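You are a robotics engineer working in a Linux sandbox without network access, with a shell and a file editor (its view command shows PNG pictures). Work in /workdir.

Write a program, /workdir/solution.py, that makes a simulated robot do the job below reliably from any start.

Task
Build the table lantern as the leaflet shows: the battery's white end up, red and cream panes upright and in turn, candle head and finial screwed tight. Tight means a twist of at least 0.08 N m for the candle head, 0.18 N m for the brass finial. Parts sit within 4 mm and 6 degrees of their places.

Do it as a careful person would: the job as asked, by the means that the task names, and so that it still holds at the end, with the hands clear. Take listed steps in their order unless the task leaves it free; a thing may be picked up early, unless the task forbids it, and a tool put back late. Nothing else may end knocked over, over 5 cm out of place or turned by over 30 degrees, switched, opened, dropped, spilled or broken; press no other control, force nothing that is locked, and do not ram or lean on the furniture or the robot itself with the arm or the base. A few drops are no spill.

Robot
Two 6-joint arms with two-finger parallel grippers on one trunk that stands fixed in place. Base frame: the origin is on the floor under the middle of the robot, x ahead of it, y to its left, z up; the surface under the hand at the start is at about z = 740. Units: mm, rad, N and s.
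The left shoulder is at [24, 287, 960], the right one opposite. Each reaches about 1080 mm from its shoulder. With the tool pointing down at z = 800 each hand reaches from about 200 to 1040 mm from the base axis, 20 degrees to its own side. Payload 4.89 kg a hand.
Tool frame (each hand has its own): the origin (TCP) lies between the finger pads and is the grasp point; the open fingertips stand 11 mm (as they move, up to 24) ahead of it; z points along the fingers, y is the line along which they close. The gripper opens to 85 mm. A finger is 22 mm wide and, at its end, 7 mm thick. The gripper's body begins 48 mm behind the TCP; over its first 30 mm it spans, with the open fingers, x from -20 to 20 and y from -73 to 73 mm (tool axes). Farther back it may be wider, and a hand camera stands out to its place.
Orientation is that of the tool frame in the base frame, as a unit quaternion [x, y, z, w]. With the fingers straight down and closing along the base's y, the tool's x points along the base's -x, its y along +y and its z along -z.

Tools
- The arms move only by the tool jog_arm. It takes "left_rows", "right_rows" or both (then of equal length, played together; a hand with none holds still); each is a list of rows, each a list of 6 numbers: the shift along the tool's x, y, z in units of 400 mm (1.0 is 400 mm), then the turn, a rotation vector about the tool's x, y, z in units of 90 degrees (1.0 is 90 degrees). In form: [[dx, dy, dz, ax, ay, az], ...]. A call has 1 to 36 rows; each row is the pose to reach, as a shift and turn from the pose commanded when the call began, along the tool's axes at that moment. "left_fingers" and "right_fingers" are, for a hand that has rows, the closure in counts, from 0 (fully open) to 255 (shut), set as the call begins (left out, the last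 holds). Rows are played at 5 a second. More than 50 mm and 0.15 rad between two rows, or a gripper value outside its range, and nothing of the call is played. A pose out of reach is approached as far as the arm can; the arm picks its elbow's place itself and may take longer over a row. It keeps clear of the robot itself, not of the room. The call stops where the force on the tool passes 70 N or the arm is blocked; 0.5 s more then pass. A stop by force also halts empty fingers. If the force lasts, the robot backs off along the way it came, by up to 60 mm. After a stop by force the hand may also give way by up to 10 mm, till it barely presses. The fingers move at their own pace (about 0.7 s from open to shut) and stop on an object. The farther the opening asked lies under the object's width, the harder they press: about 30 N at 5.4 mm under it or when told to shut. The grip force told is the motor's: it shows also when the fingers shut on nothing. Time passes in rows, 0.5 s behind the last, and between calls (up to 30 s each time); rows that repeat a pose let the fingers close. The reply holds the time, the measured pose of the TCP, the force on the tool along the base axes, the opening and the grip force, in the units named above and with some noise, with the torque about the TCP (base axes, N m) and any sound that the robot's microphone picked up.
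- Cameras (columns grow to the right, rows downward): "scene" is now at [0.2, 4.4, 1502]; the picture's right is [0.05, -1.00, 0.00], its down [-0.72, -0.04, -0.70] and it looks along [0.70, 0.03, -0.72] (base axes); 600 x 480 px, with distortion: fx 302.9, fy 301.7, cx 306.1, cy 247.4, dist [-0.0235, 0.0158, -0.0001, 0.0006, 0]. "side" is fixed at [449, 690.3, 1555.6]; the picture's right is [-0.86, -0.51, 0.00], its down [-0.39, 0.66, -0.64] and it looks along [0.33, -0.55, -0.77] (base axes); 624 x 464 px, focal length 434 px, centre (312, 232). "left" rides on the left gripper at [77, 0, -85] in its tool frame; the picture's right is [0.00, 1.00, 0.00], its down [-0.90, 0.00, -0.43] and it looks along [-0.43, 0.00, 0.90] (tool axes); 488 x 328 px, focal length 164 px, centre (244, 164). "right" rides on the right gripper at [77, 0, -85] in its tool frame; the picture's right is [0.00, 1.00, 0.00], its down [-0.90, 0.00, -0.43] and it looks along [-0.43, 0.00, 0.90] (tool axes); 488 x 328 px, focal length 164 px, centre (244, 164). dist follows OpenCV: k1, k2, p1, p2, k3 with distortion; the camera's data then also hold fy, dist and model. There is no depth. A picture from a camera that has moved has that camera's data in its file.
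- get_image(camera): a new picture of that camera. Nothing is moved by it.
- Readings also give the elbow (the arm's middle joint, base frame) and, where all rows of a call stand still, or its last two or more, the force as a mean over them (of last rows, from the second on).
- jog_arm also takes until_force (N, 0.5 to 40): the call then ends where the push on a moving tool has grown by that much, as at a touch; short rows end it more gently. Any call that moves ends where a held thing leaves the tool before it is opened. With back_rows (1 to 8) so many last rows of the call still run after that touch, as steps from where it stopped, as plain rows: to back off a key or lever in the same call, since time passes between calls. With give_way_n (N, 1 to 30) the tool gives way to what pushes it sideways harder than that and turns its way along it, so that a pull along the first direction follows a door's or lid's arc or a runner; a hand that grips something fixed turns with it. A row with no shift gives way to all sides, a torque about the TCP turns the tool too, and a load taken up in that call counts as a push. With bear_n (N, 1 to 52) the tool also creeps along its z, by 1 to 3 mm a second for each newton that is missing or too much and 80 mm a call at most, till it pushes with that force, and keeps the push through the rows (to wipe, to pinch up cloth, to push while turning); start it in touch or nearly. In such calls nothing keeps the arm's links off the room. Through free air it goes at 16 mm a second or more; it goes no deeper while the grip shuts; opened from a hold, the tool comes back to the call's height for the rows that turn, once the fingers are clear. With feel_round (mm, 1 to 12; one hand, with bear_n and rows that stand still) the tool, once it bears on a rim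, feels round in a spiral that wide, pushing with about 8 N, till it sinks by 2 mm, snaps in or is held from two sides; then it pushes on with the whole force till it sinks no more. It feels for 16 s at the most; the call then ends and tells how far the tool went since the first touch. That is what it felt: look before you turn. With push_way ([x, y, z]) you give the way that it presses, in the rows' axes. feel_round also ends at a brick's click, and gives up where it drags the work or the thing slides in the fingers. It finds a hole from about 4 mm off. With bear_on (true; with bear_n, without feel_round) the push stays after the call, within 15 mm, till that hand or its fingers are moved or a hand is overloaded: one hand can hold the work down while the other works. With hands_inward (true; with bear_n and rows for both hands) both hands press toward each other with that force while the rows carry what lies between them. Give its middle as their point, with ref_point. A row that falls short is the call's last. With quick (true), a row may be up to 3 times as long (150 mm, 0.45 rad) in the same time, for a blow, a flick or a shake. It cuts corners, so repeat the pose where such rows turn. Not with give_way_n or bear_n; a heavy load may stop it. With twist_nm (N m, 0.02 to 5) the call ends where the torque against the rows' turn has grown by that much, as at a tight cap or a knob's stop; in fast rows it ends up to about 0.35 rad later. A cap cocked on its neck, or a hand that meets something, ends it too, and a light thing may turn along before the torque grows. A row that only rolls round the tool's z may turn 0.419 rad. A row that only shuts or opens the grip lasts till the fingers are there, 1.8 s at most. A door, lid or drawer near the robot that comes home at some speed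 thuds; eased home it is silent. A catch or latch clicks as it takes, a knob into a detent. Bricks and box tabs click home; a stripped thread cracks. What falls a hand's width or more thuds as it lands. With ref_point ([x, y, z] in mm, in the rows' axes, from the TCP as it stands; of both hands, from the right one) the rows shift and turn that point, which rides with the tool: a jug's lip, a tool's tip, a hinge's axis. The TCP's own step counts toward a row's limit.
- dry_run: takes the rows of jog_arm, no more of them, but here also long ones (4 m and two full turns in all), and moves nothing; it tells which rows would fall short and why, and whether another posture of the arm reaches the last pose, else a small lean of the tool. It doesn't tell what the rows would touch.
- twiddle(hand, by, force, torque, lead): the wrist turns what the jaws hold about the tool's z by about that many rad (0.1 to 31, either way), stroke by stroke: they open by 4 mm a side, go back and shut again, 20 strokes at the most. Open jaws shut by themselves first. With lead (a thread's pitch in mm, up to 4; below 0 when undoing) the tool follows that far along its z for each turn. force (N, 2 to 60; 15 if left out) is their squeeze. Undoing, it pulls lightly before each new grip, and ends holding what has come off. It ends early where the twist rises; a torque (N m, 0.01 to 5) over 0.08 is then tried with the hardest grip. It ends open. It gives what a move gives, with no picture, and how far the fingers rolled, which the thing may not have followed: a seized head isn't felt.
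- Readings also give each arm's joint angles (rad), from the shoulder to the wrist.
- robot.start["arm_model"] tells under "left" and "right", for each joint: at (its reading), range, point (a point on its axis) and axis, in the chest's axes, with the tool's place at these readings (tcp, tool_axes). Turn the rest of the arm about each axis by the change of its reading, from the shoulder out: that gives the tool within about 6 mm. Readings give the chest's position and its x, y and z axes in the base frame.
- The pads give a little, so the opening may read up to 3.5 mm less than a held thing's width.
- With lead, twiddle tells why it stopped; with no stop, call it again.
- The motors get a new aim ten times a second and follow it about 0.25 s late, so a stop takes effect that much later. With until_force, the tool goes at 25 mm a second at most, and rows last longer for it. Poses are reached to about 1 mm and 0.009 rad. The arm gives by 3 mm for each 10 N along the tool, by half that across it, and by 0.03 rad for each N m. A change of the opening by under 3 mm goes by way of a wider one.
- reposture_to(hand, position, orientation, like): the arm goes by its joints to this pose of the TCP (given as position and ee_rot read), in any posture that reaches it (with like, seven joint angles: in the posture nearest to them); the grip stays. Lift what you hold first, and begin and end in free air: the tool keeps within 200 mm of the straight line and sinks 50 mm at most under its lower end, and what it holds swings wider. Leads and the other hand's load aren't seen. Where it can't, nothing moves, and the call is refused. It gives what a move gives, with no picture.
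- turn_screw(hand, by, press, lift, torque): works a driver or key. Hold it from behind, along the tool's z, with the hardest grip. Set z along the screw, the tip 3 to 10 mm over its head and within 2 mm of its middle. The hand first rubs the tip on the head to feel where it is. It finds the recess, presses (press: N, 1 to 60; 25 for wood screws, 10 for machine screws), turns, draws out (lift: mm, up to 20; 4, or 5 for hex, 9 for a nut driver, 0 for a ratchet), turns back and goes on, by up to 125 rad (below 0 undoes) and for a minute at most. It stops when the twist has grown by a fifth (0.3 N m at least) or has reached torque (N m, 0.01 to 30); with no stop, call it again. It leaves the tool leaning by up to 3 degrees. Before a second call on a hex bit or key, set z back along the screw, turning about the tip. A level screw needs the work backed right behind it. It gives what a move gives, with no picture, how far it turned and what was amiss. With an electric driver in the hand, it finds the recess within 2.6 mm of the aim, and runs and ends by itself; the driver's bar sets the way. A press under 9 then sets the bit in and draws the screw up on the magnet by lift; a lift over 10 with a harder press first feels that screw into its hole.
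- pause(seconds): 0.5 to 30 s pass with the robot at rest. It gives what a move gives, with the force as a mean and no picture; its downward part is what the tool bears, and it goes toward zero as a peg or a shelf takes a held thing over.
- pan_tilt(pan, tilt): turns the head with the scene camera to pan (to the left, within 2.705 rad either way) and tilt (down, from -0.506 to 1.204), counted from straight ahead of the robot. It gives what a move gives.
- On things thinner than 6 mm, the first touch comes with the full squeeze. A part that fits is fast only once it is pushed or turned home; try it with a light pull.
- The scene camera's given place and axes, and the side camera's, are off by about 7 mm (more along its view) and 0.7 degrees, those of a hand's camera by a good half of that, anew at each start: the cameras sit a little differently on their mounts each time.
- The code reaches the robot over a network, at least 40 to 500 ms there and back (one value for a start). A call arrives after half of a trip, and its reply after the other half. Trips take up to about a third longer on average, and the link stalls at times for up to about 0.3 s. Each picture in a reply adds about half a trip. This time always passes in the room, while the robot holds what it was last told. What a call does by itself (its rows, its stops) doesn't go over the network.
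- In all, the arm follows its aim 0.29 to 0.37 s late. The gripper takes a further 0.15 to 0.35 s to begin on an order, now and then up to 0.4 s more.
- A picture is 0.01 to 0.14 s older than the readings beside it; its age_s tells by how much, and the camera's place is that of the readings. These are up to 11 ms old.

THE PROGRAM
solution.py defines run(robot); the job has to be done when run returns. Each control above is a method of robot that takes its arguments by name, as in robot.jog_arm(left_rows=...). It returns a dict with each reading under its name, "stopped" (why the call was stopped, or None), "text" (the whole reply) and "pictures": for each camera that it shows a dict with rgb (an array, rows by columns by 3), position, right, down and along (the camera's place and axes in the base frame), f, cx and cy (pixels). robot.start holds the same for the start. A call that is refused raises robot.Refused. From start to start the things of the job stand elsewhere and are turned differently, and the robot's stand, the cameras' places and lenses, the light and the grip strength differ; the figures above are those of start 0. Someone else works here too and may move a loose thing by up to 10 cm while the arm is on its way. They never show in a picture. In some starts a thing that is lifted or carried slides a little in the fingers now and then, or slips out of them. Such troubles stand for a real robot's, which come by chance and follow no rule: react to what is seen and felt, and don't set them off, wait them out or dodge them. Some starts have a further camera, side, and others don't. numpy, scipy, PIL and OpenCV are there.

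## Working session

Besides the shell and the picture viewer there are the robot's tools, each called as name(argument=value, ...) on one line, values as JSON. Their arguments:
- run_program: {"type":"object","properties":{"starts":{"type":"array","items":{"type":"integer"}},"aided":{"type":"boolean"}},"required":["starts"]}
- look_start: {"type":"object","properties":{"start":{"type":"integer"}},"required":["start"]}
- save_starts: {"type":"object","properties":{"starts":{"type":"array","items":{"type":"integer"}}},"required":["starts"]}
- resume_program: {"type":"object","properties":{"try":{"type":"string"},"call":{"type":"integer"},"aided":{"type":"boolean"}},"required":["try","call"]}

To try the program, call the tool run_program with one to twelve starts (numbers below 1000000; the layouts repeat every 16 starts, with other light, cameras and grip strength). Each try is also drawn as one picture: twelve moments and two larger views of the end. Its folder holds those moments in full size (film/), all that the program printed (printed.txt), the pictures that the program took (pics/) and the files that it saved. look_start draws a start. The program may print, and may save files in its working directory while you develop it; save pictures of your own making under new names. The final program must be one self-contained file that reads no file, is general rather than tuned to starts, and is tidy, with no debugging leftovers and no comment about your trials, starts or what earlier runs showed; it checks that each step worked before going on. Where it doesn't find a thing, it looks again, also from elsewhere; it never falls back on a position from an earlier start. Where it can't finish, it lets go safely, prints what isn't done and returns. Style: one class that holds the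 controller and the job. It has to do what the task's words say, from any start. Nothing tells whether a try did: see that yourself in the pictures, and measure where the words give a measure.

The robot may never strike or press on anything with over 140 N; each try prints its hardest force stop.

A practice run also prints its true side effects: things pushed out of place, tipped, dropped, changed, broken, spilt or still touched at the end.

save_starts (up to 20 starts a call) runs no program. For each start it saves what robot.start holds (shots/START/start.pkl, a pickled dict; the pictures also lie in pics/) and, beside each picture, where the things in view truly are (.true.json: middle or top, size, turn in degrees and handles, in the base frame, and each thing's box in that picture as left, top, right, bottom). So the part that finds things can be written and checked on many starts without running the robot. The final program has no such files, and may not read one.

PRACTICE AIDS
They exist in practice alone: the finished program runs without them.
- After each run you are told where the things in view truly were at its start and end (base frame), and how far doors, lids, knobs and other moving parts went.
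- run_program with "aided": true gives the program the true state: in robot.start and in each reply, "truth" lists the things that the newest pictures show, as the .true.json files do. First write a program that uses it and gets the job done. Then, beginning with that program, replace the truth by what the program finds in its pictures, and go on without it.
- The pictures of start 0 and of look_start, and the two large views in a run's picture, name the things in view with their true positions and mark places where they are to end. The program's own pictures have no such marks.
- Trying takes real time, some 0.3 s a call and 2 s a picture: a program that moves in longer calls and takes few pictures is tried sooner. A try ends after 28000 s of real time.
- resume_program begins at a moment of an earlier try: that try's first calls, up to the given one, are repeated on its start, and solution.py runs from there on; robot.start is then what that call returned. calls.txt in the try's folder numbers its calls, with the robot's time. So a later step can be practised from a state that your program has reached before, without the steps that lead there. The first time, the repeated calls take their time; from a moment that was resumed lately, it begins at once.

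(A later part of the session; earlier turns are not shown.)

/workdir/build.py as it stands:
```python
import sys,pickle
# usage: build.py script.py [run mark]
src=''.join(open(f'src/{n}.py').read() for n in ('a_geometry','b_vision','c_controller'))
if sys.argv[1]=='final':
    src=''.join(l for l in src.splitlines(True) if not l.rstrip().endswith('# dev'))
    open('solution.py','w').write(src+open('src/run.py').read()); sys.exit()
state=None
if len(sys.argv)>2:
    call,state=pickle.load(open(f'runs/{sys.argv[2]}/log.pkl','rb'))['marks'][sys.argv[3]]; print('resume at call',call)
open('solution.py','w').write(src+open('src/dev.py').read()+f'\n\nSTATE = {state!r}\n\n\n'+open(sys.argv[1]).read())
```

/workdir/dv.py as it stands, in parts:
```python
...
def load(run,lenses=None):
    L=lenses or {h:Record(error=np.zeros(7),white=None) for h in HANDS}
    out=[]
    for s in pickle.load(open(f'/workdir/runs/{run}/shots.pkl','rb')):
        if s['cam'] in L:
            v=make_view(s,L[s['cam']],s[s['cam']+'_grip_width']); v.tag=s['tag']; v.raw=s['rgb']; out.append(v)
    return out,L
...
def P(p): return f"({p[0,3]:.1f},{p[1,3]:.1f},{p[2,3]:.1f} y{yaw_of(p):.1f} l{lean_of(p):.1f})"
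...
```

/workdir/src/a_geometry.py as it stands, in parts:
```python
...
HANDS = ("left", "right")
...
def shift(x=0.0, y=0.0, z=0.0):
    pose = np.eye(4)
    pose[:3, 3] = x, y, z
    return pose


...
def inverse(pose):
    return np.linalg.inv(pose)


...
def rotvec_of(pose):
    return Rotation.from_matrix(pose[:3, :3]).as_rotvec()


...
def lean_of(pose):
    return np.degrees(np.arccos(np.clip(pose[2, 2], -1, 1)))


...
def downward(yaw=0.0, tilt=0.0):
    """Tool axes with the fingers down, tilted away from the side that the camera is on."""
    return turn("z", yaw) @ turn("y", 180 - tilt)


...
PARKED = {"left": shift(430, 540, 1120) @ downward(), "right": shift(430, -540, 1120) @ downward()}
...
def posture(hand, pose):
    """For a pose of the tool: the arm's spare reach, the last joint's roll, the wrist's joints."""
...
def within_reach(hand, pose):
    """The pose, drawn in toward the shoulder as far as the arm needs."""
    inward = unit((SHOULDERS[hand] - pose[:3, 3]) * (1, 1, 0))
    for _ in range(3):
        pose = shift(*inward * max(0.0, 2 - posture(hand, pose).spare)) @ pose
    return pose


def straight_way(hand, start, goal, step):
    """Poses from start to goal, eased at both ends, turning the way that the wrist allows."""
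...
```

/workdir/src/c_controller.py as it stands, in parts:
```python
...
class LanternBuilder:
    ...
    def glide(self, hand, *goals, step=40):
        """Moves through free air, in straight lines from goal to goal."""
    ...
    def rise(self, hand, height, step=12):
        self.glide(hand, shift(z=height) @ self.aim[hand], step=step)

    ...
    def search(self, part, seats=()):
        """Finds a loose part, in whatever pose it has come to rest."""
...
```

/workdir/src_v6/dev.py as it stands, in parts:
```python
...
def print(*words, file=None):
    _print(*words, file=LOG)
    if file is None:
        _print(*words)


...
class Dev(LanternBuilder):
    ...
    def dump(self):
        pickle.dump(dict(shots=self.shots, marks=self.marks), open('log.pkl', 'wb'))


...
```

View /workdir/v/a.png

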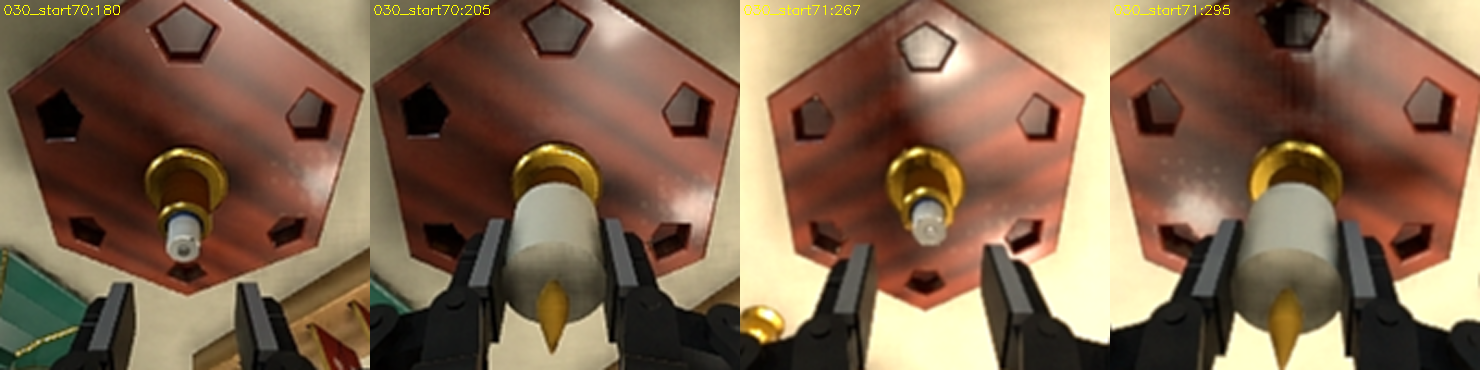

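View /workdir/runs/030_start70/film.png

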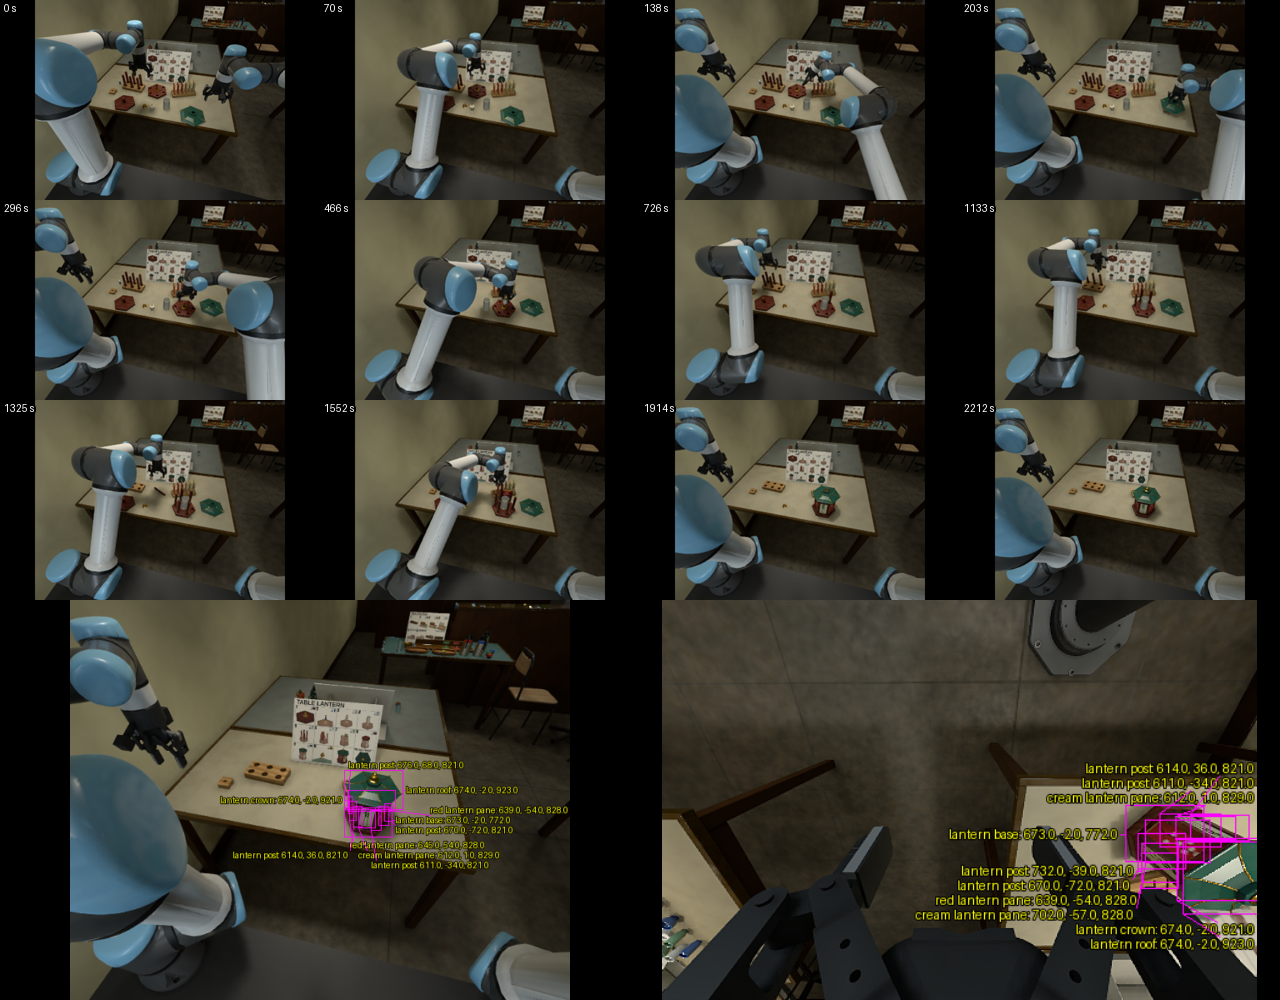

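```bash
cd /workdir; awk '/pane slipped/{on=1} on{print}' runs/030_start69/log.txt | grep -v "candidate\|loose" | cut -c1-210 | head -24; grep -c SHORT runs/030*/log.txt; grep -h SHORT runs/030_start{63,64,66,70,71,72}/log.txt | cut -c1-150 | head -12
```

```text
the pane slipped out of the fingers; looking again
[513] MARK mishap 513 t 1215.2
[532] FOUND pane (946.2,236.2,742.0 y-85.5 l90.0) [942.91 173.77 742.  ] 1.1 False
[532] plan pane 1 2 False
[532] plan pane 20 2 ('left', '(0.0,19.1,106.8 y90.0 l105.0)', '(727.1,332.4,761.1 y-73.0 l165.0)', 38)
[532] plan pane 1 1 False
[532] plan drag left (926.3,199.7,770.3 y-0.0 l180.0) [-84.85  84.85   0.  ] -10
[534]   track pane (946.6,236.0,742.0 y-85.4 l90.0) s0.86 n123 [ 0.38 -0.16]
[538]     < jog_arm stopped in row 10 (left hand): touch
[538]   pressed (925.6,198.6,767.8 y-0.3 l179.9) [0.5, 0.3, -0.1]
[539]   dragged (897.7,225.9,767.8 y-0.3 l179.8) [0.3, -0.1, 3.3]
[540]   dragged (870.0,254.4,767.7 y-0.3 l179.9) [1.5, -0.9, 4.8]
[541]   dragged (841.5,282.8,768.0 y-0.3 l179.9) [1.1, -1.0, 5.6]
[550] FOUND pane (860.6,320.0,742.0 y-2.9 l90.0) [857.49 257.6  742.  ] 1.01 False
[550] plan pane 1 2 ('left', '(0.0,-19.1,106.8 y-90.0 l105.0)', '(855.3,213.3,761.1 y87.1 l165.0)', 39)
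[552]   track pane (860.7,320.6,742.0 y-2.9 l90.0) s0.90 n115 [0.07 0.58]
[554]   track pane (860.4,321.7,742.0 y-2.9 l90.0) s0.87 n124 [-0.3   1.13]
[560]   gripped 60.5 24.7 [-0.9, -0.7, -0.1]
[566]   track base (645.8,115.5,740.0 y-19.9 l0.0) s0.97 n36 [ 1.19 -0.45]
[566]   in hand 0.75 1.09 [0.9] pinch [-0.55  0.07  0.28] foot [-0.54  0.23  0.32] [-0.01  0.02 -0.09]
[577]   SHORT (608.6,121.0,972.2 y-130.7 l119.1) (608.6,121.0,1047.1 y-130.7 l119.1) [0.621, 0.403, 0.0, 1.709, 2.267, 2.627, -1.752]
the left arm does not follow; looking again
[577] MARK mishap 577 t 1401.4
[580]   track base (646.1,115.6,740.0 y-20.0 l0.0) s0.98 n37 [0.33 0.13]
runs/030_start63/log.txt:0
runs/030_start64/log.txt:0
runs/030_start65/log.txt:1
runs/030_start66/log.txt:1
runs/030_start67/log.txt:0
runs/030_start68/log.txt:2
runs/030_start69/log.txt:8
runs/030_start70/log.txt:6
runs/030_start71/log.txt:2
runs/030_start72/log.txt:0
runs/030_start73/log.txt:1
runs/030_start74/log.txt:0
[381]   SHORT (874.0,-62.9,1048.0 y-3.5 l164.9) (871.2,-59.3,1050.3 y-3.2 l164.8) [0.302, 0.925, 0.0, 0.531, 1.689, 1.696, 0.339]
[117]   SHORT (658.4,-61.1,875.4 y73.8 l150.0) (655.3,-64.0,878.1 y73.6 l150.0) [0.183, 0.52, 0.0, 1.798, 2.573, 1.11, -1.04]
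[170]   SHORT (672.1,-1.6,912.4 y-26.7 l164.9) (669.1,0.5,917.3 y-27.0 l164.9) [0.414, 0.562, 0.0, 1.529, 2.353, 1.548, -0.054]
[325]   SHORT (449.0,508.4,1120.0 y8.0 l180.0) (445.0,504.4,1120.2 y8.8 l179.7) [-0.565, -0.291, 0.0, 1.874, 1.585, 1.567, -0.41]
[327]   SHORT (635.3,149.1,1108.0 y22.5 l165.0) (633.6,150.9,1102.4 y23.0 l165.6) [0.635, 0.639, 0.0, 0.902, 1.785, 1.632, 0.225]
[340]   SHORT (636.6,163.3,878.4 y85.7 l146.6) (635.4,158.9,876.9 y73.2 l156.5) [0.689, 1.347, 0.0, 0.019, 1.021, 1.796, -0.548]
[846]   SHORT (484.4,-462.1,1120.0 y23.2 l180.0) (484.1,-462.2,1126.6 y23.1 l179.9) [-0.419, -0.208, 0.0, 1.796, 1.59, 1.571, -0.822]
[93]   SHORT (430.0,540.0,1120.0 y-0.0 l180.0) (425.8,536.6,1122.1 y0.2 l179.8) [-0.665, -0.318, 0.0, 1.888, 1.574, 1.571, -0.661]
[324]   SHORT (819.8,254.2,946.6 y-80.6 l180.0) (815.8,247.9,947.1 y-80.9 l179.8) [0.051, 0.726, 0.0, 1.073, 1.798, 1.573, -1.36]
```

```bash
cd /workdir; cat > s10.py <<'EOF'
def script(b):
    rng = np.random.default_rng(0); out = []
    for hand in HANDS:
        b.rise(hand, max(1120 - b.aim[hand][2, 3], 0), step=40)
    for hand in HANDS:
        b.glide(hand, PARKED[hand])
    for k in range(900):
        hand = HANDS[k % 2]
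        while True:
            pose = shift(rng.uniform(500, 900), rng.uniform(-100, 450) * (1 if hand == "left" else -1), rng.uniform(760, 1050)) @ downward(rng.uniform(0, 360), rng.choice([1, 1, -1]) * rng.uniform(20, 78))
            st = posture(hand, pose)
            if st.spare > 0 and abs(st.roll) < 168 and st.joints[:, 2].min() > 805: break
        top = within_reach(hand, shift(z=80) @ pose)
        way = straight_way(hand, b.aim[hand], top, 45) + straight_way(hand, top, pose, 40)
        if len(way) > 36: continue
        steps = [inverse(b.aim[hand]) @ p for p in way]
        rows = [np.r_[s[:3, 3] / 400, rotvec_of(s) / (np.pi / 2)].tolist() for s in steps]
        try:
            text = b.robot.dry_run(**{hand + "_rows": rows})["text"]
        except b.robot.Refused as e:
            text = "REFUSED " + str(e)
        out.append((hand, way, text))
    pickle.dump(out, open("dry.pkl", "wb"))
EOF
python3 build.py s10.py
```

```text
(no output)
```

run_program(starts=[0], aided=true)

```text
start 0: the program ran to its end; ended at 488 s after 899 calls; force stops 0; side effects: none; picture: runs/031_start0/film.png
truly, at the start (base frame, mm): lantern base middle [824.0, 188.0, 772.0], turned 15.0 degrees; lantern post middle [831.0, 492.0, 817.0], turned 179.0 degrees; red lantern pane middle [857.0, 36.0, 808.0], turned -2.0 degrees; lantern post middle [829.0, 422.0, 817.0], turned 179.0 degrees; cream lantern pane middle [853.0, -69.0, 808.0], turned -2.0 degrees; lantern post middle [827.0, 352.0, 817.0], turned 179.0 degrees; red lantern pane middle [856.0, 1.0, 808.0], turned -2.0 degrees; lantern post middle [885.0, 491.0, 817.0], turned 179.0 degrees; cream lantern pane middle [852.0, -104.0, 808.0], turned -2.0 degrees; lantern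 post middle [883.0, 421.0, 817.0], turned 179.0 degrees; red lantern pane middle [855.0, -34.0, 808.0], turned -2.0 degrees; lantern post middle [881.0, 351.0, 817.0], turned 179.0 degrees; cream lantern pane middle [851.0, -139.0, 808.0], turned -2.0 degrees; blue battery middle [986.0, 448.0, 764.0], turned -65.0 degrees; frosted chimney middle [614.0, 111.0, 790.0], turned 4.0 degrees; lantern crown middle [652.0, 408.0, 779.0], turned -94.0 degrees
truly, at the end (base frame, mm): lantern base middle [824.0, 188.0, 772.0], turned 15.0 degrees; lantern post middle [831.0, 492.0, 817.0], turned 179.0 degrees; red lantern pane middle [857.0, 36.0, 808.0], turned -2.0 degrees; lantern post middle [829.0, 422.0, 817.0], turned 179.0 degrees; cream lantern pane middle [853.0, -69.0, 808.0], turned -2.0 degrees; lantern post middle [827.0, 352.0, 817.0], turned 179.0 degrees; red lantern pane middle [856.0, 1.0, 808.0], turned -2.0 degrees; lantern post middle [885.0, 491.0, 817.0], turned 179.0 degrees; cream lantern pane middle [852.0, -104.0, 808.0], turned -2.0 degrees; lantern post middle [883.0, 421.0, 817.0], turned 179.0 degrees; red lantern pane middle [855.0, -34.0, 808.0], turned -2.0 degrees; lantern post middle [881.0, 351.0, 817.0], turned 179.0 degrees; cream lantern pane middle [851.0, -139.0, 808.0], turned -2.0 degrees; blue battery middle [986.0, 448.0, 764.0], turned -65.0 degrees; frosted chimney middle [614.0, 111.0, 790.0], turned 4.0 degrees; lantern crown middle [652.0, 408.0, 779.0], turned -94.0 degrees
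DONE 4 cpu 15
```

```bash
cd /workdir; python3 - <<'EOF'
import pickle,re,collections
D=pickle.load(open('runs/031_start0/dry.pkl','rb')); print(len(D))
C=collections.Counter(); ex={}
for h,w,t in D:
    k=re.sub(r'-?\d+(\.\d+)?','#',t); k=re.sub(r'(#, )+#','#',k)[:330]; C[k]+=1; ex[k]=t
for k,n in C.most_common(9): print(n,repr(ex[k][:600]))
EOF
```

```text
895
852 'every row is in reach'
14 "left hand would fall short: row 26, 27, 28, 29, 30, 31, 32, 33, 34, 35 (row 26: the arm would meet the robot's body; short by 5.0 mm and 0.017 rad; no clear posture reaches the last pose from here; it does with the tool turned by [-0.087, -0.052, -0.244] rad about the base axes)"
12 "right hand would fall short: row 18, 19, 20, 21, 22, 23, 24, 25 (row 18: the arm would meet the robot's body; short by 10.0 mm and 0.052 rad; no clear posture reaches the last pose from here; it does with the tool turned by [0.244, 0.087, 0.0] rad about the base axes)"
7 "right hand would fall short: row 10, 11, 12, 13, 14, 15, 16, 17, 18 (row 10: the arm would meet the robot's body; short by 12.0 mm and 0.052 rad; another posture of the arm reaches the last pose)"
5 "left hand would fall short: row 16, 17, 18, 19, 20, 21, 22, 23, 24 (row 16: the arm would meet the robot's body; short by 14.0 mm and 0.035 rad; another posture of the arm reaches the last pose)"
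3 'right hand would fall short: row 27, 28, 29, 30, 31, 32, 33 (row 27: joint 6 at its end (1 is at the shoulder); short by 3.0 mm and 0.401 rad; another posture of the arm reaches the last pose)'
2 'left hand would fall short: row 30, 31, 32, 33, 34, 35, 36 (row 30: joint 6 at its end (1 is at the shoulder); short by 1.0 mm and 0.314 rad; another posture of the arm reaches the last pose)'
```

```bash
cd /workdir; export OMP_NUM_THREADS=1; cat > t33.py <<'EOF'
from dv import *
import re
D=pickle.load(open('runs/031_start0/dry.pkl','rb'))
def w2(hand,p):
    st=posture(hand,p); h=np.radians(st.heading); across=np.array([-np.sin(h),np.cos(h),0]); side=1 if hand=='left' else -1
    return np.degrees(np.arcsin(side*across@p[:3,2])), st
good=[];bad=[]
for h,way,t in D:
    m=re.search(r'\(row (\d+): ([^;]*)',t); n=int(m[1])-1 if m else len(way)
    for p in way[:n]: a,st=w2(h,p); good.append((a,st.roll,lean_of(p),st.spare))
    if m:
        a,st=w2(h,way[n]); print(h[0],n,len(way),'w2 %.0f roll %.0f spare %.0f'%(a,st.roll,st.spare),P(way[n]),m[2][:22],st.joints[0].round())
good=np.array(good)
for lo in range(-80,80,10): 
    g=good[(good[:,0]>=lo)&(good[:,0]<lo+10)]; print(lo,len(g),end=' | ')
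EOF
python3 t33.py | sort -k5 -n | cut -c1-250
```

```text
r 9 18 w2 -38 roll 25 spare 655 (503.1,-406.1,978.8 y6.7 l119.1) the arm would meet the [ 293. -431. 1096.]
r 26 33 w2 -8 roll -159 spare 513 (529.6,-438.8,875.3 y179.5 l158.5) joint 6 at its end (1  [ 441. -438. 1100.]
r 29 35 w2 14 roll 161 spare 436 (544.5,-130.7,955.1 y-180.0 l141.1) joint 6 at its end (1  [ 392. -131. 1143.]
l 29 36 w2 15 roll -165 spare 151 (842.5,11.0,886.5 y177.7 l134.3) joint 6 at its end (1  [ 669.   18. 1055.]
r 27 34 w2 15 roll 153 spare 323 (559.3,-16.2,967.3 y-177.9 l149.1) joint 6 at its end (1  [ 435.  -21. 1175.]
l 28 36 w2 20 roll -152 spare 267 (617.7,-57.4,891.7 y177.3 l142.6) joint 6 at its end (1  [ 471.  -50. 1084.]
l 17 23 w2 56 roll 70 spare 78 (811.9,9.3,878.1 y45.7 l121.8) the arm would meet the [ 668. -138. 1006.]
l 14 20 w2 57 roll 61 spare 331 (594.2,140.8,992.4 y40.7 l119.5) the arm would meet the [ 434.    3. 1111.]
l 26 34 w2 57 roll -107 spare 362 (512.7,77.1,881.6 y-143.1 l121.6) the arm would meet the [ 348.  -47. 1009.]
r 16 28 w2 57 roll -73 spare 234 (739.2,-325.6,967.3 y-66.9 l121.3) the arm would meet the [ 658. -135. 1093.]
l 17 24 w2 58 roll 68 spare 178 (771.3,330.5,1093.7 y65.9 l119.7) the arm would meet the [ 686.  139. 1214.]
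l 17 27 w2 58 roll 61 spare 332 (668.1,463.1,954.0 y72.4 l119.1) the arm would meet the [ 604.  262. 1072.]
l 23 30 w2 58 roll -104 spare 423 (501.4,300.2,1037.4 y-121.7 l121.0) the arm would meet the [ 392.  124. 1162.]
l 23 35 w2 58 roll -107 spare 369 (592.7,284.4,959.8 y-120.5 l120.6) the arm would meet the [ 487.  105. 1083.]
r 13 22 w2 58 roll -58 spare 319 (619.3,-144.7,979.3 y-40.8 l118.3) the arm would meet the [ 458.   -5. 1094.]
r 22 30 w2 58 roll 113 spare 201 (792.6,-345.5,895.1 y113.4 l119.9) the arm would meet the [ 709. -153. 1016.]
r 22 36 w2 58 roll 103 spare 202 (704.9,-290.7,1122.8 y114.6 l121.4) the arm would meet the [ 619. -103. 1249.]
l 15 22 w2 59 roll 76 spare 245 (688.7,170.2,919.5 y55.0 l120.1) the arm would meet the [ 569.   -1. 1041.]
l 16 24 w2 59 roll 46 spare 128 (868.6,287.3,1041.5 y54.6 l113.6) the arm would meet the [ 740.  107. 1138.]
l 22 34 w2 59 roll -101 spare 163 (748.1,234.2,1084.1 y-116.5 l120.5) the arm would meet the [ 655.   48. 1207.]
r 12 20 w2 59 roll -75 spare 355 (502.6,-62.3,917.2 y-35.8 l120.5) the arm would meet the [ 333.   60. 1040.]
r 14 23 w2 59 roll -78 spare 250 (611.7,-136.4,1090.9 y-49.7 l120.1) the arm would meet the [ 476.   23. 1212.]
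r 15 24 w2 59 roll -64 spare 286 (686.4,-230.2,908.1 y-53.7 l118.4) the arm would meet the [ 560.  -59. 1023.]
r 17 25 w2 59 roll -44 spare 218 (768.2,-447.2,1120.3 y-64.7 l112.6) the arm would meet the [ 673. -245. 1213.]
r 17 27 w2 59 roll -71 spare 371 (552.1,-410.2,1103.1 y-70.8 l119.3) the arm would meet the [ 483. -211. 1222.]
l 14 23 w2 60 roll 47 spare 284 (682.3,177.2,990.8 y42.1 l113.2) the arm would meet the [ 517.   28. 1086.]
l 26 35 w2 60 roll -102 spare 165 (607.3,-27.8,1104.6 y-141.4 l119.6) the arm would meet the [ 443. -159. 1224.]
r 14 22 w2 60 roll -61 spare 286 (574.6,-9.4,892.6 y-30.6 l116.9) the arm would meet the [ 389.  100. 1002.]
r 15 25 w2 60 roll -82 spare 349 (586.1,-215.9,897.7 y-57.1 l119.5) the arm would meet the [ 472.  -39. 1017.]
l 15 23 w2 61 roll 64 spare 245 (713.2,221.2,1001.3 y54.4 l116.2) the arm would meet the [ 587.   45. 1108.]
l 15 24 w2 61 roll 87 spare 170 (692.5,103.3,1034.0 y55.8 l119.3) the arm would meet the [ 574.  -71. 1153.]
l 18 28 w2 61 roll 79 spare 314 (637.5,446.9,1019.8 y79.9 l118.7) the arm would meet the [ 600.  238. 1136.]
l 25 35 w2 61 roll -91 spare 325 (530.0,88.6,914.7 y-133.7 l118.6) the arm would meet the [ 383.  -65. 1031.]
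r 15 24 w2 61 roll -77 spare 305 (624.7,-215.1,993.8 y-56.4 l118.8) the arm would meet the [ 507.  -38. 1110.]
r 17 26 w2 61 roll -56 spare 277 (699.1,-397.8,1089.3 y-65.3 l114.3) the arm would meet the [ 607. -197. 1189.]
r 23 30 w2 61 roll 100 spare 397 (552.9,-314.5,978.3 y115.6 l118.3) the arm would meet the [ 461. -122. 1093.]
r 22 33 w2 62 roll 102 spare 316 (615.7,-363.2,1072.8 y109.6 l117.8) the arm would meet the [ 544. -162. 1186.]
r 16 24 w2 63 roll -40 spare 301 (676.8,-309.8,1109.3 y-51.7 l108.2) the arm would meet the [ 535. -129. 1185.]
r 23 34 w2 63 roll 95 spare 416 (503.5,-288.1,1017.8 y119.2 l116.7) the arm would meet the [ 398.  -99. 1126.]
l 16 24 w2 65 roll 46 spare 339 (651.3,290.5,975.5 y52.7 l108.5) the arm would meet the [ 512.  108. 1052.]
r 24 34 w2 66 roll 98 spare 52 (806.1,-58.3,1091.2 y125.2 l113.9) the arm would meet the [ 679.  122. 1189.]
l 22 29 w2 70 roll -80 spare 82 (858.7,378.3,945.2 y-96.1 l109.9) the arm would meet the [ 835.  152. 1028.]
l 23 31 w2 74 roll -80 spare 402 (542.7,357.8,947.7 y-106.3 l105.9) the arm would meet the [ 477.  134. 1014.]
-80 43 | -70 282 | -60 534 | -50 1027 | -40 1405 | -30 1873 | -20 2373 | -10 4557 | 0 3060 | 10 1985 | 20 1768 | 30 1041 | 40 718 | 50 445 | 60 119 | 70 1 | 
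```

```bash
cd /workdir; ls; wc -l src/*.py; cat build.py
```

```text
build.py
c1.py
cal0.py
cal1.py
crop.py
dv.py
ev.py
full.py
lens0.pkl
lg.py
lib0.py
lib1.py
log.txt
m1.py
m2.py
m3.py
m4.py
mont.py
mount0_left.npy
mount0_right.npy
pics
rs.sh
runs
s1.py
s10.py
s2.py
s3.py
s4.py
s5.py
s5a.py
s6.py
s7.py
s8.py
s9.py
shots
show.py
smoke.py
solution.py
src
src_v1
src_v2
src_v3
src_v4
src_v5
src_v6
start0
sv.py
sx.py
t1.py
t10.py
t11.py
t12.py
t13.py
t14.py
t15.py
t16.py
t17.py
t18.py
t19.py
t2.py
t20.py
t21.py
t22.py
t23.py
t24.py
t25.py
t26.py
t27.py
t28.py
t29.py
t3.py
t30.py
t31.py
t32.py
t33.py
t4.py
t5.py
t6.py
t7.py
t8.py
t9.py
truth.py
v
vis0.py
   448 src/a_geometry.py
   394 src/b_vision.py
  1120 src/c_controller.py
    93 src/dev.py
     4 src/run.py
  2059 total
import sys,pickle
# usage: build.py script.py [run mark]
src=''.join(open(f'src/{n}.py').read() for n in ('a_geometry','b_vision','c_controller'))
if sys.argv[1]=='final':
    src=''.join(l for l in src.splitlines(True) if not l.rstrip().endswith('# dev'))
    open('solution.py','w').write(src+open('src/run.py').read()); sys.exit()
state=None
if len(sys.argv)>2:
    call,state=pickle.load(open(f'runs/{sys.argv[2]}/log.pkl','rb'))['marks'][sys.argv[3]]; print('resume at call',call)
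open('solution.py','w').write(src+open('src/dev.py').read()+f'\n\nSTATE = {state!r}\n\n\n'+open(sys.argv[1]).read())
```

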